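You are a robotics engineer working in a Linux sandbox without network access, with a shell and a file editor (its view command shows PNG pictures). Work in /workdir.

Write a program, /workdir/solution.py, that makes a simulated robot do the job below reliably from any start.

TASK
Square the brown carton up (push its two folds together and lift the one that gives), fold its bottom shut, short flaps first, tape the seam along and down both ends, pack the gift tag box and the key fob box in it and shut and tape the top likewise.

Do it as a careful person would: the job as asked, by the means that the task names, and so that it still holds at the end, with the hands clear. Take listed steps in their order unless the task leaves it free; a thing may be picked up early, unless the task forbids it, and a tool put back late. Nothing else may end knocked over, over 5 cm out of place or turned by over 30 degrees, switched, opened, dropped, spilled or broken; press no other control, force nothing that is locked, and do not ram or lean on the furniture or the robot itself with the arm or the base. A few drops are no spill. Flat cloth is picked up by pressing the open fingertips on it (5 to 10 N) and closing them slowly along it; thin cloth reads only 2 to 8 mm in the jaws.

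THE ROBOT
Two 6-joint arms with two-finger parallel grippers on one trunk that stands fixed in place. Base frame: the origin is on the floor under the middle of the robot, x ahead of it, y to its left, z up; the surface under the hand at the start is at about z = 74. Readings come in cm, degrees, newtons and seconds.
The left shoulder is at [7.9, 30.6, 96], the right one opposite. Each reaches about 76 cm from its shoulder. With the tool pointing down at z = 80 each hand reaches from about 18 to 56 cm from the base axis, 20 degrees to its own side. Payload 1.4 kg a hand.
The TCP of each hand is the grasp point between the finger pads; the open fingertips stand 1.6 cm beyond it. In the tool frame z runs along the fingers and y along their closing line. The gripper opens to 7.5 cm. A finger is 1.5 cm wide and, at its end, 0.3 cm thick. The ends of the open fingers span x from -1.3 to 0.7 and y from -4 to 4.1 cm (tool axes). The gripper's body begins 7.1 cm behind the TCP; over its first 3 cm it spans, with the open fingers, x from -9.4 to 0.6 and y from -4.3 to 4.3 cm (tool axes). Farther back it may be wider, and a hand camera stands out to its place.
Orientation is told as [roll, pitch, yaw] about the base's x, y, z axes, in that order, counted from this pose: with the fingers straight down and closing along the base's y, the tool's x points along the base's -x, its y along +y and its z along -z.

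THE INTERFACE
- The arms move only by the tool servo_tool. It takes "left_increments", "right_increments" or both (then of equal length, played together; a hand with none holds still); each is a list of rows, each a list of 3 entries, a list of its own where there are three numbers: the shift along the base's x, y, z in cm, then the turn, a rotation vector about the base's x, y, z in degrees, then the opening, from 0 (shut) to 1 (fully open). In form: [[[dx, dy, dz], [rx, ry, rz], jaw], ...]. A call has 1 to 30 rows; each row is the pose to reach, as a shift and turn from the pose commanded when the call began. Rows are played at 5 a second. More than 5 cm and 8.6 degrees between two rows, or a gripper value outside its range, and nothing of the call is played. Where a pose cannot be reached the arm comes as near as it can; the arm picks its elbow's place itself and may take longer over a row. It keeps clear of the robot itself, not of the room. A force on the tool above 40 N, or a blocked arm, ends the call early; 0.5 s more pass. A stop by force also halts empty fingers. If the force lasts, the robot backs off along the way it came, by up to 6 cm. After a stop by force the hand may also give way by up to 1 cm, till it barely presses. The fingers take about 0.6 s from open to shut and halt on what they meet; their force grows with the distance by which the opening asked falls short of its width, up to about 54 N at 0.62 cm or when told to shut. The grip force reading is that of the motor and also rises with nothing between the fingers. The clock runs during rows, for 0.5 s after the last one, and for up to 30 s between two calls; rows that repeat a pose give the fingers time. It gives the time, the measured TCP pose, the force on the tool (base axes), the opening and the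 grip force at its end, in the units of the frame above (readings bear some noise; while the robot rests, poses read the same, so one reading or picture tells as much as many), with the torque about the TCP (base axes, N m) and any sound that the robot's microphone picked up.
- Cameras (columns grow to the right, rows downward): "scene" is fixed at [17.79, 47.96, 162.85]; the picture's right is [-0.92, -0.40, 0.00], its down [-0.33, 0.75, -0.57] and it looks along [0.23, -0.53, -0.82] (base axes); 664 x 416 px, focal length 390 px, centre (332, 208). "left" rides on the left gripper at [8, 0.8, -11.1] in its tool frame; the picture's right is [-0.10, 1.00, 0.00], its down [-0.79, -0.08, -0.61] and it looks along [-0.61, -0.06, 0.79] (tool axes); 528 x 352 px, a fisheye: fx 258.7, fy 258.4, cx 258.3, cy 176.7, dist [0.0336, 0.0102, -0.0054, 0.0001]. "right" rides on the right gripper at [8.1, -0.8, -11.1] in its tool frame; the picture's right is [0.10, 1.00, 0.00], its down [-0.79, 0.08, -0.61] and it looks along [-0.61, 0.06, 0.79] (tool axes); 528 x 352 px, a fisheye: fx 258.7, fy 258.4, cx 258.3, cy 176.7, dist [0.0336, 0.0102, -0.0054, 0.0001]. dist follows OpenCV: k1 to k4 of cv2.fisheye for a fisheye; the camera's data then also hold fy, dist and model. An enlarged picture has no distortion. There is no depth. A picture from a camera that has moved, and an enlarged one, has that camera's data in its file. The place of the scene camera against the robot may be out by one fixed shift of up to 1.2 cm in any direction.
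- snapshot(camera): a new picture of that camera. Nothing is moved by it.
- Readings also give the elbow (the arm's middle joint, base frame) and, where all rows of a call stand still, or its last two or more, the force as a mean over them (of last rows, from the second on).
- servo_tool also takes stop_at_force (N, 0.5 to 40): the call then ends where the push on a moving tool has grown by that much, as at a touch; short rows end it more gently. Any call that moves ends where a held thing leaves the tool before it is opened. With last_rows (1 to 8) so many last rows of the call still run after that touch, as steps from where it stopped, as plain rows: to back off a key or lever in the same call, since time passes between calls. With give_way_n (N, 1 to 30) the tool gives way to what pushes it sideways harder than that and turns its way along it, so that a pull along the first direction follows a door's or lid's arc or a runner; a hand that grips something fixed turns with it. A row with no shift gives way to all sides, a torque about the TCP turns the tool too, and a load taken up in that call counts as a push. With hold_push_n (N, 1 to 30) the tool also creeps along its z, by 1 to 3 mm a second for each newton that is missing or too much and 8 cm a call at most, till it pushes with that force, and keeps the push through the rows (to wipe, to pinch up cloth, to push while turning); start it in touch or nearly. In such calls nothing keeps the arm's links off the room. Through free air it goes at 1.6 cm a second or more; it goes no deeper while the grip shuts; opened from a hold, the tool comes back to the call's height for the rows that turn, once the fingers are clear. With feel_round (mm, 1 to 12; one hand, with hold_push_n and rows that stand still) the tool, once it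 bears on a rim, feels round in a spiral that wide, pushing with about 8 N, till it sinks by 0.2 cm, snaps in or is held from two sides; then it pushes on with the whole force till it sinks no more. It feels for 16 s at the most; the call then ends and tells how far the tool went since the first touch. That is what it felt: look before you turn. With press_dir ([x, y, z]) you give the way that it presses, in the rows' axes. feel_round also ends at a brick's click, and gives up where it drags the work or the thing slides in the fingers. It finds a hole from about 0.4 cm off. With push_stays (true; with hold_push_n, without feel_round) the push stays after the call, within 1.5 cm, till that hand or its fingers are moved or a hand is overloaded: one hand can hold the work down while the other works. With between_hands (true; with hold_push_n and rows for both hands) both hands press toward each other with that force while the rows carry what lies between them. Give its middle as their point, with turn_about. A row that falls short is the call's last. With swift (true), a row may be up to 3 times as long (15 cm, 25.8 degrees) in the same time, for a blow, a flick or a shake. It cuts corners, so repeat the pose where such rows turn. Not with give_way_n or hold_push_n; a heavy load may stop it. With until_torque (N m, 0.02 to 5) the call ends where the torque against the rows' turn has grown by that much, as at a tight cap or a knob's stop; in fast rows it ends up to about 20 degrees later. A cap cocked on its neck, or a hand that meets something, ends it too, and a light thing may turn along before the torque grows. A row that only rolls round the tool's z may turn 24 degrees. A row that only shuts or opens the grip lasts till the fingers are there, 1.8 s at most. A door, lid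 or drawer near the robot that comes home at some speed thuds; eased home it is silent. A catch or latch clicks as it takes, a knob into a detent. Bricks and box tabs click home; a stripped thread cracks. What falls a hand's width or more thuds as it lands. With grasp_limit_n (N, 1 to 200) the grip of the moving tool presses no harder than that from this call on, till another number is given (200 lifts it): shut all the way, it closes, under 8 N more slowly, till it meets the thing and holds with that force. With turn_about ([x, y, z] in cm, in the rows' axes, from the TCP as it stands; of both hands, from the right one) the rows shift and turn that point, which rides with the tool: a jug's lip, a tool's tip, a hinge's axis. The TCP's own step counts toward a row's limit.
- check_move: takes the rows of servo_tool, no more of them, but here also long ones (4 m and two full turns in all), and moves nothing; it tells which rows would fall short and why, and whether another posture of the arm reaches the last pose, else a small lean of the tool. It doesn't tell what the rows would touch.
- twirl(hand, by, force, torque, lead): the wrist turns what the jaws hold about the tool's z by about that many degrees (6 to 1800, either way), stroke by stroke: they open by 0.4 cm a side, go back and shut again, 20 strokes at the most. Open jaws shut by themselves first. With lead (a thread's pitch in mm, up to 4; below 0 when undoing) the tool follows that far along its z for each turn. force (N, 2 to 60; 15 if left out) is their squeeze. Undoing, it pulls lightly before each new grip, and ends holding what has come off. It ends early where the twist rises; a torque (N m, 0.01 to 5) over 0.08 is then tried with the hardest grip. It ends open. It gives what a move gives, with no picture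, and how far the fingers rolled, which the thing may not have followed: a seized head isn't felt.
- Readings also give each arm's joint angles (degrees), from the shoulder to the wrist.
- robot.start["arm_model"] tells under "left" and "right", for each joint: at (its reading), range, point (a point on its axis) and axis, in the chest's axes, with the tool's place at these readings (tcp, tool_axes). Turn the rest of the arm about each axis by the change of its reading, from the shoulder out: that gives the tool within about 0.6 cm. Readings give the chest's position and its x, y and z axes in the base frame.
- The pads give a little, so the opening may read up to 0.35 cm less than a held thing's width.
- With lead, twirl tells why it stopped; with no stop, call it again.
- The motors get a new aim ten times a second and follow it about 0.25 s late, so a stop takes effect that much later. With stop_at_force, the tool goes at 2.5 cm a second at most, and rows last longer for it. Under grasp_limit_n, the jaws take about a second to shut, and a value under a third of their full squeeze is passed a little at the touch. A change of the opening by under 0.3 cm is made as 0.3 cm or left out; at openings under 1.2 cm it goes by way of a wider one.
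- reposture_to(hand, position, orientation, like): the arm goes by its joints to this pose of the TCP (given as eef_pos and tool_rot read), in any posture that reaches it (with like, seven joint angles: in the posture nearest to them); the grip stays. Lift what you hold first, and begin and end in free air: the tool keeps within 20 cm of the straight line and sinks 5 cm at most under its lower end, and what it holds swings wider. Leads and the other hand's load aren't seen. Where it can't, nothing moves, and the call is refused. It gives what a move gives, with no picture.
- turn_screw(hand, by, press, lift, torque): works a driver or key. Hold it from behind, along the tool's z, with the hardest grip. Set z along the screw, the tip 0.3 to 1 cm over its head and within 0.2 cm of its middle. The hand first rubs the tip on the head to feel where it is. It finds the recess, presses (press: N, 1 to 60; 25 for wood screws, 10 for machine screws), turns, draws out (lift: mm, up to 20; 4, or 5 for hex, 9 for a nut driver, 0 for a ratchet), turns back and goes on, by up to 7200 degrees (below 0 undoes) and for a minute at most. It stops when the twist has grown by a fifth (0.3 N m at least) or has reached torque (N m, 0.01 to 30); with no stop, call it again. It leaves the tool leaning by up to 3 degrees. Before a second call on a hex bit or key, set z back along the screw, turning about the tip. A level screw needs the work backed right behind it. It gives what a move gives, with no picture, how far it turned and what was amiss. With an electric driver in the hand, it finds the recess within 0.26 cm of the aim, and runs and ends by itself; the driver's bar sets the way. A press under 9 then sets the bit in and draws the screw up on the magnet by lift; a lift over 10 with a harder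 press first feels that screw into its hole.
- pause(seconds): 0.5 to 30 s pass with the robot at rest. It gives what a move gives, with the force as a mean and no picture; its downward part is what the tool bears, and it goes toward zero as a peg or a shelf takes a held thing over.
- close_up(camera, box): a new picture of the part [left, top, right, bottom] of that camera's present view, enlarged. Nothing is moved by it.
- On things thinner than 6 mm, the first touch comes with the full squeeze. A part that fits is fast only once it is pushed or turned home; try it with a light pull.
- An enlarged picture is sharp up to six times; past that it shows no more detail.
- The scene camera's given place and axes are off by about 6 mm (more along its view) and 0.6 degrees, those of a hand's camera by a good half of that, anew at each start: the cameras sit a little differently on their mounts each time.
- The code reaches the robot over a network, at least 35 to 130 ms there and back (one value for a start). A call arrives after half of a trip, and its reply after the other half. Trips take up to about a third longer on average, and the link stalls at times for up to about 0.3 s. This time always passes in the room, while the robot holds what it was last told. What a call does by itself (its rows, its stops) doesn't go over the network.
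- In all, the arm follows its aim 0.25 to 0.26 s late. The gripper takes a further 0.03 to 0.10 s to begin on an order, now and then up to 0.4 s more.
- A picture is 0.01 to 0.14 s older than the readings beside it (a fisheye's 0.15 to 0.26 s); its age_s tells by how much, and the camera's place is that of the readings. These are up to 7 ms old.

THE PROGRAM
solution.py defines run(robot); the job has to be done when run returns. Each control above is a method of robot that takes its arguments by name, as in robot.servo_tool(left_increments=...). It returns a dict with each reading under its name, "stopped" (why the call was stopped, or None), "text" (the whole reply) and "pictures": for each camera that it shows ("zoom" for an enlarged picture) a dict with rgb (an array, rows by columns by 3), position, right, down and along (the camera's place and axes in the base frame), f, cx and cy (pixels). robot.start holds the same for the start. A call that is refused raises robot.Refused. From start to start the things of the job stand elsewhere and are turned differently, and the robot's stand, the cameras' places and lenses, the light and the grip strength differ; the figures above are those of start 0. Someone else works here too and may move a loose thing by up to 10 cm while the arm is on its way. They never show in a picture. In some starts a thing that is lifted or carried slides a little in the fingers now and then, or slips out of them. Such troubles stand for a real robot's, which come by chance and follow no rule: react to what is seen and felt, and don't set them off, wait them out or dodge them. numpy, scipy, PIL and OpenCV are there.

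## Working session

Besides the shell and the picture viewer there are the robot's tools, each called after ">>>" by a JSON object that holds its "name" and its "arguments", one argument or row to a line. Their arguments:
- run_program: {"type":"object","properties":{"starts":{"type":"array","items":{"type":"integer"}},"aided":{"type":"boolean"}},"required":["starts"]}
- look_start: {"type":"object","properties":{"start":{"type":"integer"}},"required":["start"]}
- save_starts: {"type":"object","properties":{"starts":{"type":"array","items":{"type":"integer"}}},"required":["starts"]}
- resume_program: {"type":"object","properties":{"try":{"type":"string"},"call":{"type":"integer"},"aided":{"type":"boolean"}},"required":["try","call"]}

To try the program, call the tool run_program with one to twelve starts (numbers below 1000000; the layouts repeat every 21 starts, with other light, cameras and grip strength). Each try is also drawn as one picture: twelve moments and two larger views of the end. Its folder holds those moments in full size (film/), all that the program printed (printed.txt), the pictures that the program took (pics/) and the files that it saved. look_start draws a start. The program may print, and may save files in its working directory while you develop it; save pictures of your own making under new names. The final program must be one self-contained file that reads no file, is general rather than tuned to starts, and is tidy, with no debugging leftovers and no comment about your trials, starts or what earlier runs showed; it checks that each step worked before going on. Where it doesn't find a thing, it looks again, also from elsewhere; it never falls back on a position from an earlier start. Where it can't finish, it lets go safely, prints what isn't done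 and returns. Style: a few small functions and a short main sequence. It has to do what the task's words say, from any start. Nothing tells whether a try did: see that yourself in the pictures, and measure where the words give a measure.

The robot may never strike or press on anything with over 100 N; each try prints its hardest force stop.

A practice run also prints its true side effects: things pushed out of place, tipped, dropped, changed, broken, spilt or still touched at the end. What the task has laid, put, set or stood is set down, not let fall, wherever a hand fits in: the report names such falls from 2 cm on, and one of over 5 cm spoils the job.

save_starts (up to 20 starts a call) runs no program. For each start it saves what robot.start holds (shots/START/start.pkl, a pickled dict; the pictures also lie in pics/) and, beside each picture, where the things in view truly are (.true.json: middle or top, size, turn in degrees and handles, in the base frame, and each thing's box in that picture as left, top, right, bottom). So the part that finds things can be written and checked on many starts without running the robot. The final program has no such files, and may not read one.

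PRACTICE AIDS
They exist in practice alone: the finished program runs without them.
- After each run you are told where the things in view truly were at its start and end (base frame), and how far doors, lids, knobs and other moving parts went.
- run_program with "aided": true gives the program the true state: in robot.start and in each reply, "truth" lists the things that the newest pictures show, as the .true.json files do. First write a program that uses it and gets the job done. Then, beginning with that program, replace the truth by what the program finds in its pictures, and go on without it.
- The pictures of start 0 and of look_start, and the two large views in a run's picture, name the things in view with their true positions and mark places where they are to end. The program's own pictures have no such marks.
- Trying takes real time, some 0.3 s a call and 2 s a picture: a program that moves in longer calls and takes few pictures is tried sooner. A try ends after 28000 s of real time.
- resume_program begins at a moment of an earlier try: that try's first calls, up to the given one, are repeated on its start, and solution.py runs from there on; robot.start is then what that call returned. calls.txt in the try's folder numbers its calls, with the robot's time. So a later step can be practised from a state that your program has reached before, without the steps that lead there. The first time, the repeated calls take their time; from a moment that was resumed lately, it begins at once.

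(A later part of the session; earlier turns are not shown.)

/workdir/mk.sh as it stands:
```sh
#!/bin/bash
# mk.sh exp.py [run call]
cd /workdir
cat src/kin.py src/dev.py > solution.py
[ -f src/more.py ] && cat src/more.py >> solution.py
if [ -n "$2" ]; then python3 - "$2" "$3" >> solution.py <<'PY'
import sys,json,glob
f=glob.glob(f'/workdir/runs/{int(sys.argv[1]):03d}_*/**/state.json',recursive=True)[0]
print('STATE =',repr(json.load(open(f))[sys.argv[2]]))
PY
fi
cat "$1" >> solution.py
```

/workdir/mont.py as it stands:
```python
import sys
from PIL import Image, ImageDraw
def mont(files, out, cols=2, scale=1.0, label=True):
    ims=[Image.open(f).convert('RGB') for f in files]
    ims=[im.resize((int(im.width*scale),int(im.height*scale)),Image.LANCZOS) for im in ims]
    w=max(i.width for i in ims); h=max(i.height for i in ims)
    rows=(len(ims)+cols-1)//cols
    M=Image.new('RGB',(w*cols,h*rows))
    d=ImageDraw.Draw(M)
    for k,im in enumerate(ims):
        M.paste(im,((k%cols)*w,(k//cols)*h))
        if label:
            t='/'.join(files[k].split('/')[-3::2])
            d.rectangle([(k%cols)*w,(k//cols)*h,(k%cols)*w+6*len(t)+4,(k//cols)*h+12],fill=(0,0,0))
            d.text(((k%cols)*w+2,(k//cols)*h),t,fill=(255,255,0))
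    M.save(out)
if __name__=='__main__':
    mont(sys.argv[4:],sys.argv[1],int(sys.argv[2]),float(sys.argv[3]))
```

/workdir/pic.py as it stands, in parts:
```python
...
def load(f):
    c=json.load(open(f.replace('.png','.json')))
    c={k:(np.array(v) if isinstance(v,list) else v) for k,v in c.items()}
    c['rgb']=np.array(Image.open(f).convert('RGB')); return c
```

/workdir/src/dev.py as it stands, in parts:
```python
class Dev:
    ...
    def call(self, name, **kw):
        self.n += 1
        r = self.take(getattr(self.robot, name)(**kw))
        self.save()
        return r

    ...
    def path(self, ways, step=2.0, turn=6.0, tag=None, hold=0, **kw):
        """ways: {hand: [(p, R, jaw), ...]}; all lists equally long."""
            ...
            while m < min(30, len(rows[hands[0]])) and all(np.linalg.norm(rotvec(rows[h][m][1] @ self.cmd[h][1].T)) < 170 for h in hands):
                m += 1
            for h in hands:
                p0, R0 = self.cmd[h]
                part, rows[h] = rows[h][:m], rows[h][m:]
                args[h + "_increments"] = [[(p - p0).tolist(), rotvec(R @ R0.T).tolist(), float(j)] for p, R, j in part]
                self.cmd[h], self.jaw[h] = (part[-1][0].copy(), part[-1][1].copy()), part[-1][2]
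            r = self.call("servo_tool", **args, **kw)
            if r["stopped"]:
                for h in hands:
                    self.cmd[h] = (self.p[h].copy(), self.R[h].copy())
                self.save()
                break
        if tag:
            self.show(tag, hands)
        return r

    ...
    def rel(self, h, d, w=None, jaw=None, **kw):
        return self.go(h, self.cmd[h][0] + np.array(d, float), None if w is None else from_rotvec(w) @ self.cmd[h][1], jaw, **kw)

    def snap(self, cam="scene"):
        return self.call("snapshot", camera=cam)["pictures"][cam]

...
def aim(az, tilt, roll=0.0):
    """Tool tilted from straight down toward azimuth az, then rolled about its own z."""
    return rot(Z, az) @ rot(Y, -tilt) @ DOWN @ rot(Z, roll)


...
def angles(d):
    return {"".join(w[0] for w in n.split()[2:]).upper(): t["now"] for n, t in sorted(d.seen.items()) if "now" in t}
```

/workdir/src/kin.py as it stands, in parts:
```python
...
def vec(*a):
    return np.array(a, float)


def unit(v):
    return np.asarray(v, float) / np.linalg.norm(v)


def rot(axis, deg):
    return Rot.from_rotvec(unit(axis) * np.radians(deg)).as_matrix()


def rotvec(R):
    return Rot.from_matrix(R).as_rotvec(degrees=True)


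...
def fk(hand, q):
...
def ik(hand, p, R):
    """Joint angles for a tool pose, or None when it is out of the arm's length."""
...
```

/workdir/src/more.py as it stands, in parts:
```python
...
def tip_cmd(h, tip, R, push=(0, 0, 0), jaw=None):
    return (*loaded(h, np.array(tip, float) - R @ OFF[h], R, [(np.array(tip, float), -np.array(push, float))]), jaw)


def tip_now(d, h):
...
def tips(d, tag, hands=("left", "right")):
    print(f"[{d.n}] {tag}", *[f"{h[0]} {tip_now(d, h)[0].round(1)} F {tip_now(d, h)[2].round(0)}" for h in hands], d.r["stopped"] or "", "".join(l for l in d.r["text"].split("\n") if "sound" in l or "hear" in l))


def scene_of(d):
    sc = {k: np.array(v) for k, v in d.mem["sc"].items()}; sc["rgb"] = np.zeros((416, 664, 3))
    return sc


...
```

```bash
cd /workdir && cat >> src/more.py <<'E'


def settle(d, goals, n=4, tol=0.04):
    """goals: {hand: (tip, R)}; nudges the command until the measured tip is there."""
    off = {h: np.zeros(3) for h in goals}
    for k in range(n):
        d.path({h: [tip_cmd(h, g[0] + off[h], g[1])] for h, g in goals.items()}, step=0.5, hold=1)
        e = {h: g[0] - tip_now(d, h)[0] for h, g in goals.items()}
        if max(abs(x[2]) for x in e.values()) < tol: break
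        for h in goals: off[h] += e[h] * 0.9
    return off
E
cat > exp/e12.py <<'E'
TL, TR, HL, HR = 35, 35, 0.0, 0.5

def run(robot):
    d = Dev(robot)
    sc = scene_of(d)
    d.snap()
    t = d.truth["brown carton inside"]; u = rot(Z, t["yaw"]) @ X; v = np.cross(Z, u)
    c = np.array(t["top"]) + v * 4.45; c[2] = 74.3
    base = rot(Z, t["yaw"] + 90) @ aim(0, 0)
    RL, RR = rot(v, -TL) @ base, rot(v, TR) @ base
    L = c - u * 11.0; H = c + u * 11.0
    d.path({"left": [tip_cmd("left", L - u * 1.5 + Z * 14, RL, jaw=0), tip_cmd("left", L - u * 1.5 + Z * 1.5, RL)],
            "right": [tip_cmd("right", H + u * 16.5 + Z * 12, RR, jaw=0), tip_cmd("right", H + u * 16.5 + Z * 1.5, RR)]})
    d.path({"left": [tip_cmd("left", L - u * 1.5, RL), tip_cmd("left", L - u * 1.5, RL, [0, 0, -5])],
            "right": [tip_cmd("right", H + u * 16.5, RR), tip_cmd("right", H + u * 16.5, RR, [0, 0, -5])]}, step=0.5); tips(d, "table")
    L[2], H[2] = tip_now(d, "left")[0][2] + HL, tip_now(d, "right")[0][2] + HR
    print("z", L[2], H[2])
    d.path({"left": [tip_cmd("left", L - u * 1.5 + Z * .4, RL)], "right": [tip_cmd("right", H + u * 16.5 + Z * .4, RR)]}, step=0.5)
    off = settle(d, {"left": (L - u * 1 + Z * 0.05, RL), "right": (H + u * 16, RR)}); tips(d, "off"); print(off, [tip_now(d, h)[0][2] for h in off])
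    d.path({"left": [tip_cmd("left", L + u * 0.6 + off["left"], RL, -Z)], "right": [tip_cmd("right", H + u * 14.4 + off["right"], RR)]}, step=0.3); tips(d, f"in"); print([tip_now(d, h)[0][2] for h in off])
    d.snap("right"); d.snap("left"); d.snap()
    L, H = tip_now(d, "left")[0], tip_now(d, "right")[0] - u * 15
    d.mem.update(L=L, H=H, u=u, base=base)
    def at(t, F, tl=TL, tr=TR):
        a = np.radians(t)
        p = H + u * (15 * np.cos(a)) + Z * 15 * np.sin(a)
        n = unit(p - L)
        d.path({"left": [tip_cmd("left", L, rot(v, -tl) @ base, n * F - Z * 2)], "right": [tip_cmd("right", p, rot(v, tr) @ base, -n * F)]}, step=0.7, turn=4); tips(d, f"arc {t} F {F}")
        print(angles(d).get("LW"), d.seen.get("brown carton back wall", {}).get("centre"))
        return angles(d).get("LW")
    at(0, 6)
    for F in (6, 9, 12, 15, 18, 21, 24, 27):
        if at(5, F) > 3.5: break
    else:
        return
    for t, F, tl, tr in ((8, F * .8, TL, TR), (12, 8, TL, TR - 4), (18, 6, TL, TR - 8), (30, 5, TL, 20), (45, 4, TL, 15), (60, 3, TL, 10), (75, 3, 40, 10), (90, 3, 45, 10)):
        at(t, F, tl, tr)
        if d.r["stopped"] or np.linalg.norm(tip_now(d, "left")[0] - tip_now(d, "right")[0]) < np.hypot(22 + 15 * np.cos(np.radians(t)), 15 * np.sin(np.radians(t))) - 4: break
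    d.snap("right"); d.snap("left"); d.snap()
E
./mk.sh exp/e12.py 16 10
```

```text
(no output)
```

>>> {"name": "resume_program", "arguments": {
  "try": "runs/016_start6",
  "call": 10,
  "aided": true
}}

```text
start 6: the program ran to its end; ended at 73 s after 32 calls; force stops 0; side effects: carton right is still touched; carton back is still touched; carton left is still touched; picture: runs/021_start6/film.png
truly, at the start (base frame, cm): brown carton middle [51.2, -11.2, 74.2], turned -90.0 degrees; gift tag box middle [60.7, 9.0, 77.7], turned -160.0 degrees; brown carton inside top [46.7, -11.2, 81.8], turned -90.0 degrees; key fob box middle [51.6, 20.3, 77.0], turned -180.0 degrees; brown carton back bottom flap middle [42.3, -26.2, 75.1], turned to 0.0 degrees (shut 90.0, open 0.0); blue tape gun middle [52.2, -50.2, 76.9], turned 0.0 degrees; brown carton back wall middle [51.2, -26.2, 75.1], turned to 178.0 degrees (shut 90.0, open 0.0)
truly, at the end (base frame, cm): brown carton middle [43.6, -4.1, 74.3], turned -94.0 degrees; gift tag box middle [60.7, 9.1, 77.7], turned -160.0 degrees; key fob box middle [61.9, 24.5, 77.0], turned 179.0 degrees; brown carton left wall middle [44.4, 6.9, 82.1], turned to 89.3 degrees (shut 90.0, open 0.0); brown carton right wall middle [42.9, -15.4, 81.9], turned to 89.3 degrees (shut 90.0, open 0.0); brown carton left top flap middle [52.9, 6.3, 82.1], turned to -0.2 degrees (shut 90.0, open 0.0); brown carton left bottom flap middle [35.9, 7.5, 82.1], turned to 0.0 degrees (shut 90.0, open 0.0); brown carton back wall middle [43.6, -4.4, 89.7], turned to 90.7 degrees (shut 90.0, open 0.0); brown carton right bottom flap middle [34.4, -14.8, 81.8], turned to -0.0 degrees (shut 90.0, open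 0.0); brown carton right top flap middle [51.3, -16.0, 81.8], turned to -0.0 degrees (shut 90.0, open 0.0); brown carton back bottom flap middle [34.8, -3.8, 89.7], turned to 0.0 degrees (shut 90.0, open 0.0); brown carton back top flap middle [52.5, -5.0, 89.7], turned to 0.0 degrees (shut 90.0, open 0.0); brown carton front bottom flap middle [34.8, -3.5, 74.3], turned to 0.2 degrees (shut 90.0, open 0.0); blue tape gun middle [52.2, -50.2, 76.9], turned 0.0 degrees; yellow t-shirt middle [85.4, 22.3, 76.2], its own corners (two of the hem, then the upper outer ends) [[80.3, 20.0, 74.3], [85.8, 22.9, 74.2], [88.6, 16.1, 74.1], [81.0, 33.8, 74.1]], the middle of its top edge [89.9, 25.8, 74.2], 22% lying open
truly, parts that move: brown carton back bottom flap turns from 90 (shut) to 0 (open) degrees: 0 at the start, 0 to 0 on the way, 0 at the end; brown carton back wall turns from 90 (shut) to 0 (open) degrees: 178 at the start, 90.7 to 178 on the way, 90.7 at the end; brown carton front bottom flap turns from 90 (shut) to 0 (open) degrees: 0.1 at the start, 0.1 to 0.2 on the way, 0.2 at the end; brown carton left wall turns from 90 (shut) to 0 (open) degrees: 2 at the start, 2 to 89.3 on the way, 89.3 at the end; brown carton left bottom flap turns from 90 (shut) to 0 (open) degrees: 0 at the start, 0 to 0 on the way, 0 at the end; brown carton front top flap turns from 90 (shut) to 0 (open) degrees: 0.1 at the start, 0.1 to 0.1 on the way, 0.1 at the end; brown carton left top flap turns from 90 (shut) to 0 (open) degrees: -0.2 at the start, -0.2 to -0.2 on the way, -0.2 at the end; brown carton back top flap turns from 90 (shut) to 0 (open) degrees: 0 at the start, 0 to 0 on the way, 0 at the end
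[13] table l [43.8  8.3 73.6] F [-0.  0.  3.] r [ 41.9 -32.2  74.2] F [-0. -0.  5.]  
z 73.5925880884027 74.65280361030294
[18] off l [44.1  7.4 73.7] F [0. 0. 1.] r [ 41.9 -31.4  74.6] F [-0. -0. -0.]  
{'left': array([-0.39,  0.11, -0.28]), 'right': array([0.08, 0.1 , 0.18])} [np.float64(73.73207636819734), np.float64(74.57967421225817)]
[19] in l [44.   6.8 73.6] F [0. 3. 4.] r [ 42.  -30.2  74.6] F [-0. -0. -0.]  
[np.float64(73.6463263503154), np.float64(74.59999875709856)]
[23] arc 0 F 6 l [44.   6.7 73.7] F [0. 6. 2.] r [ 41.9 -30.   74.6] F [-0. -6. -0.]  
2.0 [42.5, -19.4, 75.1]
[24] arc 5 F 6 l [44.   6.7 73.7] F [0. 6. 2.] r [ 41.8 -30.   75.5] F [-0. -5. -1.]  
2.0 [42.4, -19.3, 75.7]
[25] arc 5 F 9 l [43.9  6.6 73.8] F [0. 9. 2.] r [ 41.9 -29.8  75.8] F [-0. -8. -0.]  
2.0 [42.5, -19.3, 75.9]
[26] arc 5 F 12 l [43.9  6.5 73.8] F [ 0. 12.  1.] r [ 41.9 -29.8  75.8] F [ -1. -11.   0.]  
2.0 [42.5, -19.3, 75.9]
[27] arc 5 F 15 l [43.9  6.4 73.9] F [ 1. 14.  1.] r [ 41.9 -29.7  75.9] F [ -1. -14.   0.]  
2.0 [42.5, -19.3, 75.9]
[28] arc 5 F 18 l [43.8  6.3 73.9] F [ 1. 17.  1.] r [ 41.9 -29.6  75.9] F [ -1. -17.   0.]  
2.0 [42.5, -19.3, 75.9]
[29] arc 5 F 21 l [44.   6.2 74. ] F [ 1. 20.  0.] r [ 41.8 -29.5  76. ] F [ -1. -20.   1.]  
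2.0 [42.5, -19.3, 76.0]
[30] arc 5 F 24 l [44.   6.1 74. ] F [ 2. 23.  0.] r [ 41.8 -29.4  76. ] F [ -1. -23.   1.]  
2.0 [42.4, -19.3, 75.9]
[31] arc 5 F 27 l [43.9  6.  74. ] F [ 2. 25. -0.] r [ 41.8 -29.3  75.9] F [ -1. -25.   1.]  
6.3 [42.4, -19.2, 76.2]
[32] arc 8 F 21.6 l [44.3  6.2 74.1] F [ 2. 20.  0.] r [ 41.6 -29.4  76.5] F [ -1. -20.   1.]  
8.8 [42.4, -19.1, 76.9]
[33] arc 12 F 8 l [44.2  6.6 73.9] F [1. 8. 2.] r [ 41.8 -29.6  77.4] F [-1. -7.  0.]  
11.2 [42.6, -19.0, 77.7]
[34] arc 18 F 6 l [44.2  6.7 73.8] F [0. 6. 2.] r [ 41.9 -29.5  78.8] F [-0. -5. -1.]  
10.5 [42.7, -18.9, 78.4]
[35] arc 30 F 5 l [44.3  6.8 73.9] F [0. 5. 2.] r [ 42.  -29.   81.7] F [-1. -6.  1.]  
10.5 [42.7, -18.5, 80.5]
[36] arc 45 F 4 l [44.3  7.2 73.7] F [0. 5. 1.] r [ 42.1 -27.9  84.8] F [-1. -8.  1.]  
10.9 [42.8, -17.5, 82.7]
[37] arc 60 F 3 l [44.2  7.3 73.7] F [0. 4. 2.] r [ 42.2 -23.3  87.6] F [-0. -4.  2.]  
52.6 [42.9, -12.5, 87.3]
[38] arc 75 F 3 l [44.2  7.3 73.7] F [0. 4. 1.] r [ 42.7 -19.2  88.9] F [-0. -3.  1.]  
72.9 [43.3, -8.4, 89.1]
[39] arc 90 F 3 l [44.2  7.2 73.7] F [0. 4. 1.] r [ 42.9 -15.3  89.4] F [ 0. -2.  0.]  
89.3 [43.6, -4.4, 89.7]
```

```bash
cd /workdir && cat > exp/e13.py <<'E'

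def run(robot):
    d = Dev(robot)
    m = {k: np.array(v) for k, v in d.mem.items() if k != "sc"}
    L, H, u, base = m["L"], m["H"], m["u"], m["base"]; v = np.cross(Z, u)
    d.snap()
    def at(t, F, tl=50, tr=15):
        a = np.radians(t)
        p = H + u * (15 * np.cos(a)) + Z * 15 * np.sin(a)
        n = unit(p - L)
        d.path({"left": [tip_cmd("left", L, rot(v, -tl) @ base, n * F - Z * 2)], "right": [tip_cmd("right", p, rot(v, tr) @ base, -n * F)]}, step=0.7, turn=4); tips(d, f"arc {t} F {F}")
        print(angles(d).get("LW"), d.seen.get("brown carton back wall", {}).get("centre"))
    def off(t):
        a = np.radians(t)
        p = H + u * (15 * np.cos(a) + 8) + Z * (15 * np.sin(a) - 1)
        d.path({"right": [tip_cmd("right", p, rot(v, 15) @ base)]}, step=0.7); print("off", angles(d).get("LW"))
        for k in range(2):
            d.call("pause", seconds=5); print("  later", angles(d).get("LW"))
    off(90)
    d.snap("right"); d.snap("left"); d.snap()
    at(90, 1); at(100, 1); off(90)
    at(100, 1); at(110, 1); off(95)
    d.snap("right"); d.snap("left"); d.snap()
E
./mk.sh exp/e13.py 21 39
```

```text
(no output)
```

>>> {"name": "resume_program", "arguments": {
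  "try": "runs/021_start6",
  "call": 39,
  "aided": true
}}

```text
start 6: the program ran to its end; ended at 128 s after 20 calls; force stops 0; side effects: none; picture: runs/022_start6/film.png
truly, at the start (base frame, cm): brown carton middle [51.2, -11.2, 74.2], turned -90.0 degrees; gift tag box middle [60.7, 9.0, 77.7], turned -160.0 degrees; brown carton inside top [46.7, -11.2, 81.8], turned -90.0 degrees; key fob box middle [51.6, 20.3, 77.0], turned -180.0 degrees; brown carton back bottom flap middle [42.3, -26.2, 75.1], turned to 0.0 degrees (shut 90.0, open 0.0); blue tape gun middle [52.2, -50.2, 76.9], turned 0.0 degrees; brown carton back wall middle [51.2, -26.2, 75.1], turned to 178.0 degrees (shut 90.0, open 0.0)
truly, at the end (base frame, cm): brown carton middle [43.4, -5.0, 74.2], turned -94.0 degrees; gift tag box middle [60.7, 9.1, 77.7], turned -160.0 degrees; brown carton inside top [38.9, -4.8, 81.8], turned -94.0 degrees; key fob box middle [61.9, 24.5, 77.0], turned 179.0 degrees; brown carton left wall middle [43.7, -0.4, 78.4], turned to 30.7 degrees (shut 90.0, open 0.0); brown carton back wall middle [42.6, -17.9, 82.2], turned to 149.3 degrees (shut 90.0, open 0.0); brown carton right wall middle [42.3, -22.6, 78.0], turned to 30.7 degrees (shut 90.0, open 0.0); brown carton left top flap middle [52.1, -0.9, 78.4], turned to -0.2 degrees (shut 90.0, open 0.0); brown carton left bottom flap middle [35.2, 0.1, 78.4], turned to 0.0 degrees (shut 90.0, open 0.0); brown carton back bottom flap middle [33.7, -17.3, 82.2], turned to 0.0 degrees (shut 90.0, open 0.0); brown carton back top flap middle [51.4, -18.4, 82.2], turned to 0.0 degrees (shut 90.0, open 0.0); brown carton right bottom flap middle [33.8, -22.0, 78.0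], turned to -0.0 degrees (shut 90.0, open 0.0); brown carton right top flap middle [50.8, -23.1, 78.0], turned to -0.0 degrees (shut 90.0, open 0.0); brown carton front top flap middle [52.2, -5.6, 74.2], turned to 0.4 degrees (shut 90.0, open 0.0); brown carton front bottom flap middle [34.5, -4.5, 74.2], turned to 0.2 degrees (shut 90.0, open 0.0); blue tape gun middle [52.2, -50.2, 76.9], turned 0.0 degrees
truly, parts that move: brown carton back bottom flap turns from 90 (shut) to 0 (open) degrees: 0 at the start, 0 to 0 on the way, 0 at the end; brown carton back wall turns from 90 (shut) to 0 (open) degrees: 178 at the start, 90.7 to 178 on the way, 149.3 at the end; brown carton front bottom flap turns from 90 (shut) to 0 (open) degrees: 0.1 at the start, 0.1 to 0.2 on the way, 0.2 at the end; brown carton left wall turns from 90 (shut) to 0 (open) degrees: 2 at the start, 2 to 89.3 on the way, 30.7 at the end; brown carton left bottom flap turns from 90 (shut) to 0 (open) degrees: 0 at the start, 0 to 0 on the way, 0 at the end; brown carton front top flap turns from 90 (shut) to 0 (open) degrees: 0.1 at the start, 0.1 to 0.4 on the way, 0.4 at the end; brown carton left top flap turns from 90 (shut) to 0 (open) degrees: -0.2 at the start, -0.2 to -0.2 on the way, -0.2 at the end; brown carton back top flap turns from 90 (shut) to 0 (open) degrees: 0 at the start, 0 to 0 on the way, 0 at the end
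off 31.8
  later 31.8
  later 31.8
[47] arc 90 F 1 l [44.   6.6 73.7] F [ 0. -0.  1.] r [ 42.9 -15.   89.7] F [ 0. -0.  1.]  
30.7 [42.6, -17.9, 82.2]
[48] arc 100 F 1 l [44.   6.6 73.7] F [-0.  0.  1.] r [ 42.8 -12.3  89.5] F [-0. -0.  0.]  
30.7 [42.6, -17.9, 82.2]
off 30.7
  later 30.7
  later 30.7
[52] arc 100 F 1 l [44.   6.6 73.7] F [-0.  0.  1.] r [ 42.9 -12.2  89.3] F [-0.  0. -0.]  
30.7 [42.6, -17.9, 82.2]
[53] arc 110 F 1 l [44.   6.6 73.7] F [-0.  0.  1.] r [43.  -9.8 88.6] F [-0.  0.  0.]  
30.7 [42.6, -17.9, 82.2]
off 30.7
  later 30.7
  later 30.7
```

```bash
cd /workdir && cat > exp/e13.py <<'E'

def run(robot):
    d = Dev(robot)
    m = {k: np.array(v) for k, v in d.mem.items() if k != "sc"}
    L, H, u, base = m["L"], m["H"], m["u"], m["base"]; v = np.cross(Z, u)
    d.snap()
    def at(t, tr=25, r=14.3, tl=58):
        a = np.radians(t)
        p = H + u * (r * np.cos(a)) + Z * r * np.sin(a)
        d.path({"left": [tip_cmd("left", L, rot(v, -tl) @ base, - Z * 2)], "right": [tip_cmd("right", p, rot(v, tr) @ base)]}, step=0.5, turn=3)
        print(d.n, t, angles(d).get("LW"), d.seen.get("brown carton inside", {}).get("top"), tip_now(d, "right")[2].round(1))
    for t in (90, 80, 70, 60, 50, 40, 30, 50, 70, 90, 100, 110, 120, 110, 100, 90, 80, 70, 60, 50, 70, 90, 110, 120, 130, 135, 120, 110, 100, 90, 80, 70, 60):
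        at(t, 25 if t < 100 else 10)
    d.snap("right"); d.snap("left"); d.snap()
E
./mk.sh exp/e13.py 21 39
```

```text
(no output)
```

>>> {"name": "resume_program", "arguments": {
  "try": "runs/021_start6",
  "call": 39,
  "aided": true
}}

```text
start 6: the program ran to its end; ended at 133 s after 37 calls; force stops 0; side effects: none; picture: runs/023_start6/film.png
truly, at the start (base frame, cm): brown carton middle [51.2, -11.2, 74.2], turned -90.0 degrees; gift tag box middle [60.7, 9.0, 77.7], turned -160.0 degrees; brown carton inside top [46.7, -11.2, 81.8], turned -90.0 degrees; key fob box middle [51.6, 20.3, 77.0], turned -180.0 degrees; brown carton back bottom flap middle [42.3, -26.2, 75.1], turned to 0.0 degrees (shut 90.0, open 0.0); blue tape gun middle [52.2, -50.2, 76.9], turned 0.0 degrees; brown carton back wall middle [51.2, -26.2, 75.1], turned to 178.0 degrees (shut 90.0, open 0.0)
truly, at the end (base frame, cm): brown carton middle [43.3, -5.0, 74.2], turned -96.0 degrees; gift tag box middle [60.7, 9.1, 77.7], turned -160.0 degrees; key fob box middle [61.9, 24.5, 77.0], turned 179.0 degrees; brown carton left wall middle [44.4, 5.2, 81.8], turned to 83.2 degrees (shut 90.0, open 0.0); brown carton right wall middle [42.1, -17.1, 81.8], turned to 83.2 degrees (shut 90.0, open 0.0); brown carton left bottom flap middle [35.9, 6.1, 81.8], turned to 0.0 degrees (shut 90.0, open 0.0); brown carton left top flap middle [52.8, 4.3, 81.8], turned to 0.4 degrees (shut 90.0, open 0.0); brown carton right top flap middle [50.6, -17.9, 81.8], turned to -0.0 degrees (shut 90.0, open 0.0); brown carton right bottom flap middle [33.7, -16.2, 81.8], turned to -0.0 degrees (shut 90.0, open 0.0); brown carton back wall middle [43.2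, -6.8, 89.4], turned to 96.8 degrees (shut 90.0, open 0.0); brown carton front bottom flap middle [34.5, -4.1, 74.2], turned to 0.3 degrees (shut 90.0, open 0.0); brown carton back top flap middle [52.0, -7.7, 89.4], turned to 0.0 degrees (shut 90.0, open 0.0); brown carton back bottom flap middle [34.3, -5.9, 89.4], turned to 0.0 degrees (shut 90.0, open 0.0); blue tape gun middle [52.2, -50.2, 76.9], turned 0.0 degrees; yellow t-shirt middle [85.4, 22.3, 76.2], its own corners (two of the hem, then the upper outer ends) [[80.3, 20.0, 74.3], [85.8, 22.9, 74.2], [88.6, 16.1, 74.1], [81.0, 33.8, 74.1]], the middle of its top edge [89.9, 25.8, 74.2], 22% lying open
truly, parts that move: brown carton back bottom flap turns from 90 (shut) to 0 (open) degrees: 0 at the start, 0 to 0 on the way, 0 at the end; brown carton back wall turns from 90 (shut) to 0 (open) degrees: 178 at the start, 45 to 178 on the way, 96.8 at the end; brown carton left wall turns from 90 (shut) to 0 (open) degrees: 89.3 at the start, 31.8 to 135 on the way, 83.2 at the end; brown carton right wall turns from 90 (shut) to 0 (open) degrees: 89.3 at the start, 31.8 to 135 on the way, 83.2 at the end; brown carton left top flap turns from 90 (shut) to 0 (open) degrees: -0.2 at the start, -0.2 to 0.4 on the way, 0.4 at the end; brown carton left bottom flap turns from 90 (shut) to 0 (open) degrees: 0 at the start, 0 to 0 on the way, 0 at the end; brown carton right bottom flap turns from 90 (shut) to 0 (open) degrees: -0 at the start, -0 to -0 on the way, -0 at the end; brown carton back top flap turns from 90 (shut) to 0 (open) degrees: 0 at the start, 0 to 0 on the way, 0 at the end
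41 90 88.8 None [ 0.  -1.1  2.1]
42 80 79.2 None [-0.  -0.7  1.7]
43 70 69.4 None [-0.1 -0.9  1.5]
44 60 60.0 None [-0.1 -0.8  1.1]
45 50 50.4 None [-0.1 -0.8  1.2]
46 40 41.2 None [-0.4 -0.9  1.7]
47 30 31.8 None [-0.5 -1.2  2.4]
48 50 47.4 None [-0.  -0.9 -0.1]
49 70 67.0 None [-0.  -1.3  1. ]
50 90 87.7 None [ 0.2 -1.3  1.9]
51 100 97.4 None [ 0.1 -1.2  2.9]
52 110 108.4 None [ 0.3 -0.8  2.5]
53 120 118.8 None [ 0.3 -0.7  2.9]
54 110 111.5 None [0.3 0.  1.9]
55 100 101.7 None [ 0.1 -0.1  2. ]
56 90 90.9 None [-0.1 -0.4  1.8]
57 80 81.4 None [-0.  -0.4  1.7]
58 70 71.6 None [-0.1 -0.4  1.6]
59 60 61.2 None [-0.1 -0.5  1.5]
60 50 51.3 None [-0.1 -0.5  1.3]
61 70 68.5 None [ 0.2 -0.6  0.8]
62 90 88.7 None [ 0.2 -0.8  1.8]
63 110 109.2 None [ 0.5 -0.1  2. ]
64 120 118.9 None [ 0.4 -0.1  2.5]
65 130 131.0 None [ 0.2 -0.5  2.4]
66 135 135.0 None [-0.1 -1.7  3.9]
67 120 124.9 None [ 0.2  0.6 -0.6]
68 110 114.6 None [-0.1  0.5  0.5]
69 100 105.0 None [-0.3  0.5  0.8]
70 90 95.4 None [-0.6 -0.1  1.6]
71 80 86.1 None [-0.4 -0.2  1.8]
72 70 83.2 None [-0.1  0.1  1.5]
73 60 83.2 None [0.  0.3 0.9]
```

```bash
cd /workdir && cat > exp/e14.py <<'E'

def run(robot):
    d = Dev(robot)
    d.snap()
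    sc = scene_of(d)
    C = d.truth["brown carton"]; c = np.array(C["centre"]); u = rot(Z, C["yaw"]) @ X; v = np.cross(Z, u)
    for h, s in (("left", -1), ("right", 1)):
        d.rel(h, u * s * 5); d.rel(h, Z * 6 - v * 10)
    RL = aim(-45, 45)
    p = c - v * 11 - u * 6; p[2] = 74.0
    d.path({"left": [tip_cmd("left", p - v * 6 + Z * 5, RL), tip_cmd("left", p + Z, RL), tip_cmd("left", p, RL, -Z * 6)]}); tips(d, "hold", ["left"])
    F = d.truth["brown carton right bottom flap"]; print(F)
    piv = np.array(F["pivot"])
    RR = aim(45, 55)
    def at(t, r=6.0):
        a = np.radians(t)
        p = piv + r * (-v * np.cos(a) - u * np.sin(a)) + 0.8 * (u * np.cos(a) - v * np.sin(a))
        d.path({"right": [tip_cmd("right", p, RR)]}, step=1)
        A = angles(d); print(d.n, t, A.get("RBF"), A.get("RW"), d.seen.get("brown carton", {}).get("centre"), tip_now(d, "right")[2].round(1))
    d.path({"right": [tip_cmd("right", piv + u * 8 - v * 8 + Z * 3, RR)]})
    d.snap()
    for t in (-20, 0, 20, 45, 20, 0, 45, 70, 90, 70, 50, 30, 10, 50, 90, 105, 120, 90, 70, 50, 30, 70, 100, 120, 135, 145, 120, 100, 80, 60, 40):
        at(t)
    d.snap("right"); d.snap("left"); d.snap()
E
./mk.sh exp/e14.py 23 73
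```

```text
(no output)
```

>>> {"name": "resume_program", "arguments": {
  "try": "runs/023_start6",
  "call": 73,
  "aided": true
}}

```text
start 6: the program ran to its end; ended at 185 s after 42 calls; force stops 0; side effects: carton back bottom is still touched; picture: runs/024_start6/film.png
truly, at the start (base frame, cm): brown carton middle [51.2, -11.2, 74.2], turned -90.0 degrees; gift tag box middle [60.7, 9.0, 77.7], turned -160.0 degrees; brown carton inside top [46.7, -11.2, 81.8], turned -90.0 degrees; key fob box middle [51.6, 20.3, 77.0], turned -180.0 degrees; brown carton back bottom flap middle [42.3, -26.2, 75.1], turned to 0.0 degrees (shut 90.0, open 0.0); blue tape gun middle [52.2, -50.2, 76.9], turned 0.0 degrees; brown carton back wall middle [51.2, -26.2, 75.1], turned to 178.0 degrees (shut 90.0, open 0.0)
truly, at the end (base frame, cm): brown carton middle [43.8, -0.6, 74.2], turned -110.0 degrees; gift tag box middle [60.7, 9.1, 77.7], turned -160.0 degrees; key fob box middle [61.9, 24.5, 77.0], turned 179.0 degrees; brown carton right bottom flap middle [31.9, -8.7, 81.8], turned to 1.4 degrees (shut 90.0, open 0.0); brown carton right wall middle [39.8, -11.7, 81.8], turned to 85.2 degrees (shut 90.0, open 0.0); brown carton front bottom flap middle [35.5, 2.4, 74.3], turned to 1.2 degrees (shut 90.0, open 0.0); brown carton back bottom flap middle [35.1, 1.3, 89.4], turned to 1.1 degrees (shut 90.0, open 0.0); brown carton left bottom flap middle [39.4, 12.1, 81.9], turned to 1.4 degrees (shut 90.0, open 0.0); brown carton right top flap middle [47.8, -14.6, 81.8], turned to -0.0 degrees (shut 90.0, open 0.0); brown carton back wall middle [43.4, -1.8, 89.5], turned to 94.8 degrees (shut 90.0, open 0.0); brown carton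 left wall middle [47.4, 9.3, 81.9], turned to 85.2 degrees (shut 90.0, open 0.0); brown carton back top flap middle [51.8, -4.8, 89.5], turned to 0.0 degrees (shut 90.0, open 0.0); brown carton front top flap middle [52.2, -3.6, 74.2], turned to 0.1 degrees (shut 90.0, open 0.0); brown carton left top flap middle [55.4, 6.4, 81.9], turned to 0.9 degrees (shut 90.0, open 0.0); blue tape gun middle [52.2, -50.2, 76.9], turned 0.0 degrees
truly, parts that move: brown carton back bottom flap turns from 90 (shut) to 0 (open) degrees: 0 at the start, 0 to 1.9 on the way, 1.1 at the end; brown carton back wall turns from 90 (shut) to 0 (open) degrees: 178 at the start, 45 to 178 on the way, 94.8 at the end; brown carton left wall turns from 90 (shut) to 0 (open) degrees: 89.3 at the start, 31.8 to 135 on the way, 85.2 at the end; brown carton right wall turns from 90 (shut) to 0 (open) degrees: 89.3 at the start, 31.8 to 135 on the way, 85.2 at the end; brown carton left top flap turns from 90 (shut) to 0 (open) degrees: -0.2 at the start, -0.2 to 0.9 on the way, 0.9 at the end; brown carton left bottom flap turns from 90 (shut) to 0 (open) degrees: 0 at the start, 0 to 2 on the way, 1.4 at the end; brown carton right bottom flap turns from 90 (shut) to 0 (open) degrees: -0 at the start, -0 to 4.4 on the way, 1.4 at the end; brown carton back top flap turns from 90 (shut) to 0 (open) degrees: 0 at the start, 0 to 0 on the way, 0 at the end
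[79] hold l [28.1  4.5 78.7] F [-65.  87. 153.]  
{'name': 'brown carton right bottom flap', 'centre': [33.6, -16.7, 81.7], 'handles': [[30.7, -16.0, 79.3]], 'moves': 'turns', 'axis': [0.02, 0.18, -0.98], 'pivot': [37.4, -17.1, 81.7], 'now': -0.0, 'shut_open': [90.0, 0.0]}
82 -20 -0.0 79.4 [43.3, -5.0, 74.2] [-29.8 -24.8  34. ]
83 0 0.2 79.8 [43.3, -5.0, 74.2] [-31.2 -26.6  36.2]
84 20 4.3 82.0 [43.8, -4.6, 74.2] [-29.8 -25.2  33.8]
85 45 4.4 84.3 [45.5, -3.4, 74.4] [-25.9 -22.1  28.7]
86 20 4.3 80.0 [44.0, -3.9, 74.3] [-25.9 -22.4  29.1]
87 0 1.5 79.1 [43.8, -3.9, 74.2] [-26.5 -22.3  29.3]
88 45 1.5 83.5 [44.9, -2.9, 74.2] [-23.7 -20.2  25.6]
89 70 1.7 86.6 [44.5, -2.2, 74.2] [-19.1 -15.9  19.3]
90 90 1.5 87.1 [44.0, -1.2, 74.2] [-18.3 -15.2  17.9]
91 70 1.5 83.6 [44.0, -1.2, 74.2] [-19.2 -15.9  18.9]
92 50 1.5 83.5 [44.0, -1.2, 74.2] [-20.8 -17.5  21.2]
93 30 1.5 83.5 [44.0, -1.2, 74.2] [-21.4 -17.9  21.9]
94 10 1.5 83.5 [44.0, -1.2, 74.2] [-30.9 -26.5  35.4]
95 50 1.5 83.5 [44.0, -1.2, 74.2] [-25.3 -21.8  27.8]
96 90 1.5 85.5 [43.9, -0.9, 74.2] [-16.7 -13.5  15.6]
97 105 1.5 85.7 [43.8, -0.7, 74.2] [-16.6 -13.5  15.4]
98 120 1.5 85.8 [43.8, -0.7, 74.2] [-15.5 -12.5  13.8]
99 90 1.5 85.7 [43.8, -0.7, 74.2] [-15.4 -12.2  13.7]
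100 70 1.5 85.6 [43.8, -0.7, 74.2] [-15.5 -12.3  13.8]
101 50 1.5 85.5 [43.8, -0.7, 74.2] [-15.1 -12.   13.1]
102 30 1.5 85.5 [43.8, -0.7, 74.2] [-24.7 -21.1  26.7]
103 70 1.4 85.4 [43.8, -0.7, 74.2] [-20.  -16.7  20.4]
104 100 1.4 85.5 [43.8, -0.7, 74.2] [-16.5 -13.5  15.5]
105 120 1.4 85.6 [43.8, -0.7, 74.2] [-14.7 -11.7  12.9]
106 135 1.4 85.6 [43.8, -0.7, 74.2] [-14.7 -11.5  12.9]
107 145 1.4 85.6 [43.8, -0.7, 74.2] [-14.2 -11.   12.1]
108 120 1.4 85.5 [43.8, -0.7, 74.2] [-14.6 -11.3  12.5]
109 100 1.4 85.3 [43.8, -0.6, 74.2] [-14.8 -11.8  12.8]
110 80 1.4 85.3 [43.8, -0.6, 74.2] [-15.8 -12.5  14. ]
111 60 1.4 85.3 [43.8, -0.6, 74.2] [-18.8 -15.5  18.3]
112 40 1.4 85.2 [43.8, -0.6, 74.2] [-20.7 -17.2  21. ]
```

```bash
cd /workdir && r=runs/024_start6; python3 mont.py tmp/m.png 2 1.3 $(ls $r/pics/*scene.png | tail -2) $(ls $r/film/*.png | tail -2); python3 - <<'E'
import json,numpy as np
exec(open('/workdir/src/kin.py').read())
S=json.load(open('/workdir/runs/024_start6/state.json'))
for n,h in (('79','left'),('83','right'),('106','right')):
    s=S[n]; 
    q=ik(h,np.array(s['cmd'][h][0]),np.array(s['cmd'][h][1])); q2=ik(h,np.array(s['p'][h]),np.array(s['R'][h]))
    print(n,h,'cmd',q,fk(h,q)[2].round(0).tolist(),'\n   got',q2,fk(h,q2)[2].round(0).tolist())
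E
```

```text
79 left cmd [-46.16  31.12 145.16 -35.24   1.36   0.01] [[7.0, 29.0, 96.0], [17.0, 19.0, 119.0], [22.0, 13.0, 95.0], [25.0, 10.0, 89.0], [30.0, 5.0, 73.0]] 
   got [-44.77   9.49 152.24 -25.39   7.99  -8.14] [[7.0, 29.0, 96.0], [11.0, 26.0, 122.0], [20.0, 16.0, 101.0], [24.0, 13.0, 95.0], [27.0, 5.0, 80.0]]
83 right cmd [ 13.05  -6.39 170.76 -33.32 -25.81 -21.5 ] [[8.0, -30.0, 96.0], [5.0, -30.0, 122.0], [17.0, -27.0, 100.0], [23.0, -26.0, 95.0], [30.0, -18.0, 82.0]] 
   got [ 12.26  -9.66 164.96 -19.54 -25.12 -18.5 ] [[8.0, -30.0, 96.0], [4.0, -31.0, 122.0], [19.0, -27.0, 102.0], [24.0, -26.0, 97.0], [31.0, -19.0, 83.0]]
106 right cmd [ 17.42  15.47 146.32 -31.96 -22.41 -18.5 ] [[8.0, -29.0, 96.0], [15.0, -27.0, 121.0], [27.0, -23.0, 100.0], [33.0, -22.0, 95.0], [40.0, -14.0, 82.0]] 
   got [ 16.88  13.45 141.8  -21.33 -21.42 -15.13] [[8.0, -29.0, 96.0], [14.0, -28.0, 122.0], [29.0, -23.0, 102.0], [34.0, -22.0, 97.0], [41.0, -14.0, 83.0]]
```

View /workdir/tmp/m.png

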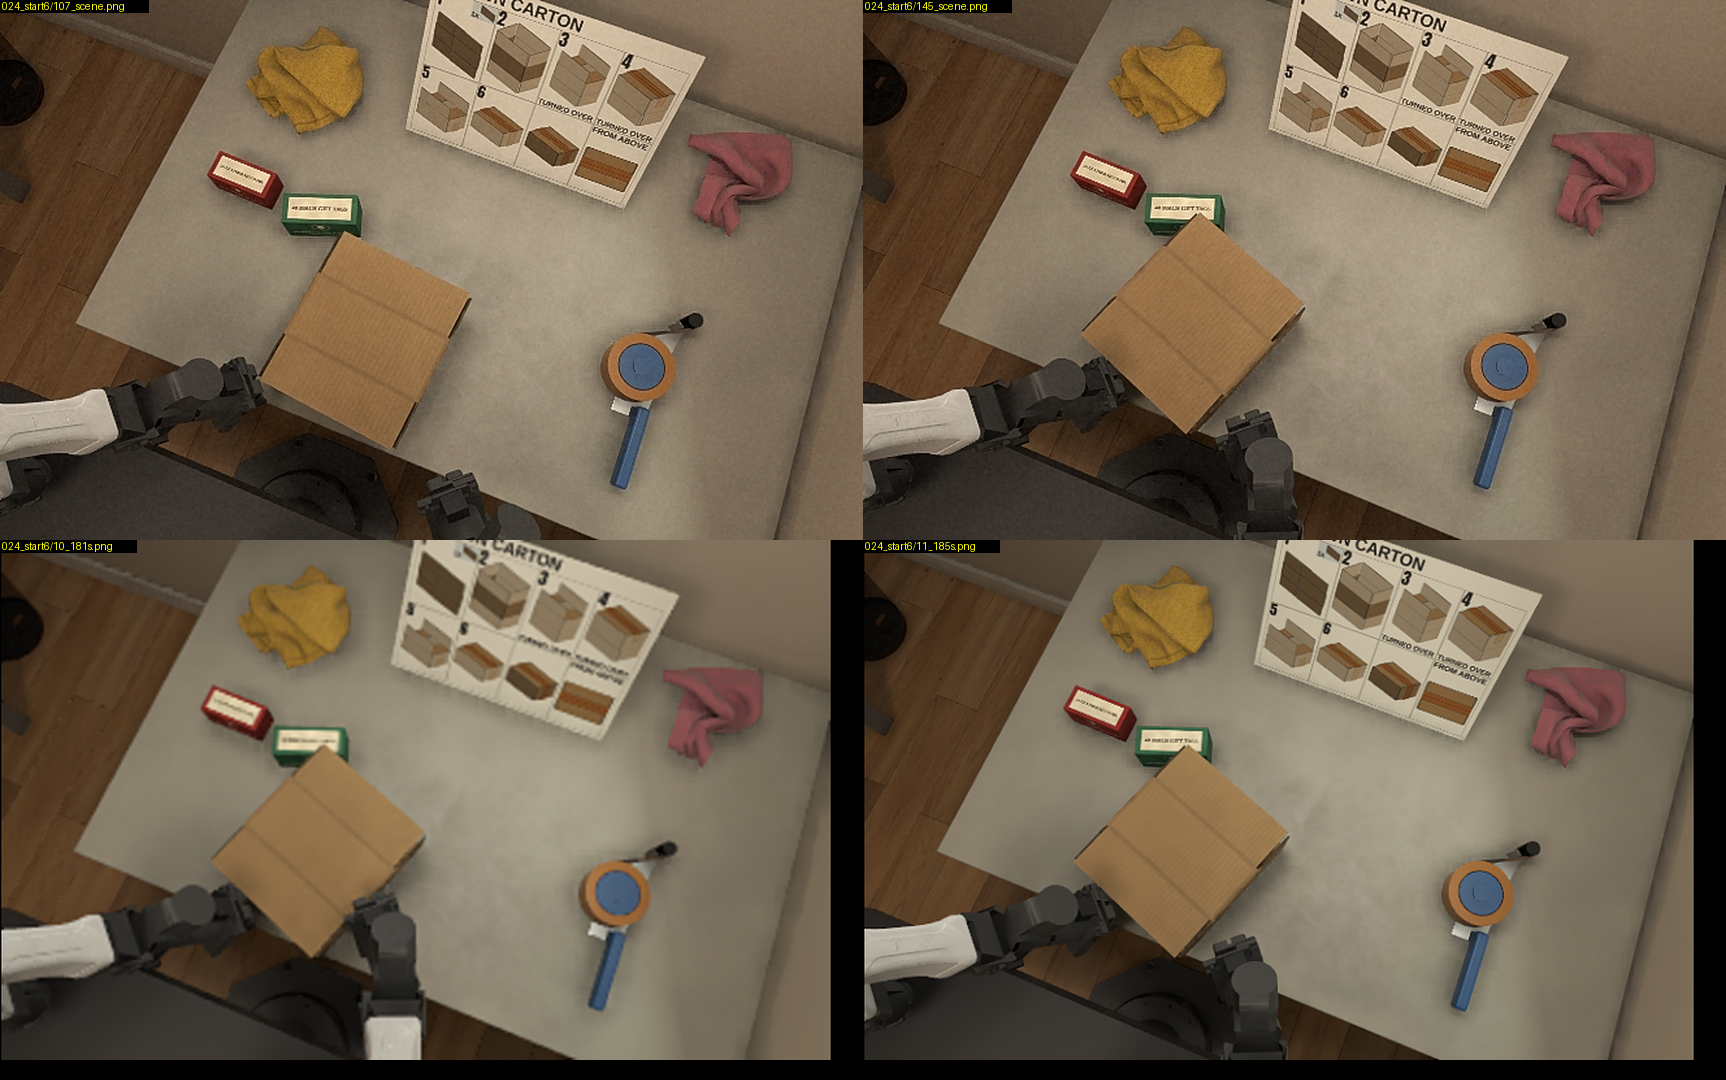

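```bash
cd /workdir && cat > exp/e15.py <<'E'

def chk(d, h, p, R):
    p0, R0 = d.cmd[h]
    r = d.robot.check_move(**{h + "_increments": [[(p - p0).tolist(), rotvec(R @ R0.T).tolist(), 0.0]]})
    return r

def run(robot):
    d = Dev(robot)
    r = chk(d, "right", vec(40, -14, 82), aim(45, 55)); print(r["text"], {k: v for k, v in r.items() if k != "text"})
    for p, R in ((vec(30, -18, 82), aim(45, 55)), (vec(45, -14, 82), aim(45, 55)), (vec(50, -14, 82), aim(45, 55)), (vec(40, -14, 82), aim(45, 40)), (vec(40, -14, 82), aim(45, 55, 90)),
                 (vec(40, -14, 102), aim(45, 55)), (vec(40, -30, 102), aim(0, 90)), (vec(45, -10, 110), aim(0, 90)), (vec(25, -20, 80), aim(0, 0)), (vec(20, -20, 80), aim(0, 0))):
        print(p, ik("right", p, R), chk(d, "right", p, R)["text"])
E
./mk.sh exp/e15.py
```

```text
(no output)
```

>>> {"name": "run_program", "arguments": {
  "starts": [6],
  "aided": true
}}

```text
start 6: the program ran to its end; ended at 1 s after 11 calls; force stops 0; side effects: none; picture: runs/025_start6/film.png
truly, at the start (base frame, cm): brown carton middle [51.2, -11.2, 74.2], turned -90.0 degrees; gift tag box middle [60.7, 9.0, 77.7], turned -160.0 degrees; brown carton inside top [46.7, -11.2, 81.8], turned -90.0 degrees; key fob box middle [51.6, 20.3, 77.0], turned -180.0 degrees; brown carton back bottom flap middle [42.3, -26.2, 75.1], turned to 0.0 degrees (shut 90.0, open 0.0); blue tape gun middle [52.2, -50.2, 76.9], turned 0.0 degrees; brown carton back wall middle [51.2, -26.2, 75.1], turned to 178.0 degrees (shut 90.0, open 0.0)
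truly, at the end (base frame, cm): brown carton middle [51.2, -11.2, 74.2], turned -90.0 degrees; gift tag box middle [60.7, 9.0, 77.7], turned -160.0 degrees; brown carton inside top [46.7, -11.2, 81.8], turned -90.0 degrees; key fob box middle [51.6, 20.3, 77.0], turned -180.0 degrees; brown carton back bottom flap middle [42.3, -26.2, 75.1], turned to 0.0 degrees (shut 90.0, open 0.0); blue tape gun middle [52.2, -50.2, 76.9], turned 0.0 degrees; brown carton back wall middle [51.2, -26.2, 75.1], turned to 178.0 degrees (shut 90.0, open 0.0)
truly, parts that move: brown carton back bottom flap turns from 90 (shut) to 0 (open) degrees: 0 at the start, 0 to 0 on the way, 0 at the end; brown carton back wall turns from 90 (shut) to 0 (open) degrees: 178 at the start, 178 to 178 on the way, 178 at the end
every row is in reach {'stopped': None, 'every row is in reach': '', 'truth': [{'name': 'brown carton', 'centre': [51.2, -11.2, 74.2], 'size': [22.0, 10.1, 0.4], 'yaw': -90.0, 'tilt': 0, 'foot_top_z': [74.0, 74.3]}, {'name': 'gift tag box', 'centre': [60.7, 9.0, 77.7], 'size': [5.2, 12.5, 7.5], 'yaw': -160.0, 'tilt': 0, 'foot_top_z': [74.0, 81.5]}, {'name': 'brown carton inside', 'top': [46.7, -11.2, 81.8], 'size': [20.8, 13.8], 'yaw': -90.0}, {'name': 'key fob box', 'centre': [51.6, 20.3, 77.0], 'size': [5.0, 11.0, 6.0], 'yaw': -180.0, 'tilt': 0, 'foot_top_z': [74.0, 80.0]}, {'name': 'brown carton back bottom flap', 'centre': [42.3, -26.2, 75.1], 'handles': [[39.3, -29.8, 75.1]], 'moves': 'turns', 'axis': [0.0, -1.0, 0.0], 'pivot': [46.1, -26.2, 75.1], 'now': 0.0, 'shut_open': [90.0, 0.0]}, {'name': 'blue tape gun', 'centre': [52.2, -50.2, 76.9], 'size': [30.7, 12.5, 5.8], 'yaw': 0.0, 'tilt': 0, 'foot_top_z': [74.0, 79.8], 'handles': [[42.8, -51.9, 76.9]]}, {'name': 'brown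 carton back wall', 'centre': [51.2, -26.2, 75.1], 'moves': 'turns', 'axis': [-1.0, 0.0, 0.0], 'pivot': [51.2, -37.2, 74.9], 'now': 178.0, 'shut_open': [90.0, 0.0]}], 'pictures': {}}
[ 30. -18.  82.] [ 14.42  -5.5  172.22 -37.59 -24.63 -18.73] every row is in reach
[ 45. -14.  82.] [ 14.66  22.17 136.52 -29.64 -24.44 -18.55] every row is in reach
[ 50. -14.  82.] [ 12.71  29.35 123.79 -23.51 -25.95 -19.93] every row is in reach
[ 40. -14.  82.] [ 20.58  14.73 134.83  -6.95 -15.41 -19.18] every row is in reach
[ 40. -14.  82.] [  6.76  24.71 147.88 -40.86 -30.47  65.67] every row is in reach
[ 40. -14. 102.] [ 17.31 -12.14 120.62  19.85 -22.37 -16.75] every row is in reach
[ 40. -30. 102.] [  0.   -32.91 164.47 -41.56  -0.     0.  ] every row is in reach
[ 45. -10. 110.] [ 41.8   -7.37 129.1  -31.73  41.8    0.  ] every row is in reach
[ 25. -20.  80.] [ 23.14  12.15 136.43  31.42  -0.    23.14] every row is in reach
[ 20. -20.  80.] [ 28.52   3.48 146.86  29.66  -0.    28.52] right hand would fall short: row 1 (row 1: the arm would meet the robot's body; short by 14.2 cm and 0.0 degrees; another posture of the arm reaches the last pose)
```

```bash
cd /workdir && python3 - <<'E'
s=open('/workdir/src/dev.py').read()
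s=s.replace('''            if r["stopped"]:
                for h in hands:''','''            if "short" in r["text"].split("truth")[0]:
                print("SHORT", self.n, [l for l in r["text"].split("\\n") if "short" in l][:2])
                raise SystemExit
            if r["stopped"]:
                for h in hands:''')
open('/workdir/src/dev.py','w').write(s)
s=open('/workdir/exp/e14.py').read()
s=s.replace("d.rel(h, u * s * 5); d.rel(h, Z * 6 - v * 10)","d.rel(h, u * s * 4); d.rel(h, Z * 4)")
s=s.replace('''    d.path({"left": [tip_cmd("left", p - v * 6 + Z * 5, RL), tip_cmd("left", p + Z, RL)''','''    d.path({"left": [tip_cmd("left", p - v * 3 - u * 12 + Z * 7, RL), tip_cmd("left", p - v * 3 - u * 3 + Z * 5, RL), tip_cmd("left", p + Z, RL)''')
s=s.replace("piv + u * 8 - v * 8 + Z * 3","piv + u * 8 - v * 5 + Z * 3")
open('/workdir/exp/e14.py','w').write(s)
E
./mk.sh exp/e14.py 23 73
```

```text
(no output)
```

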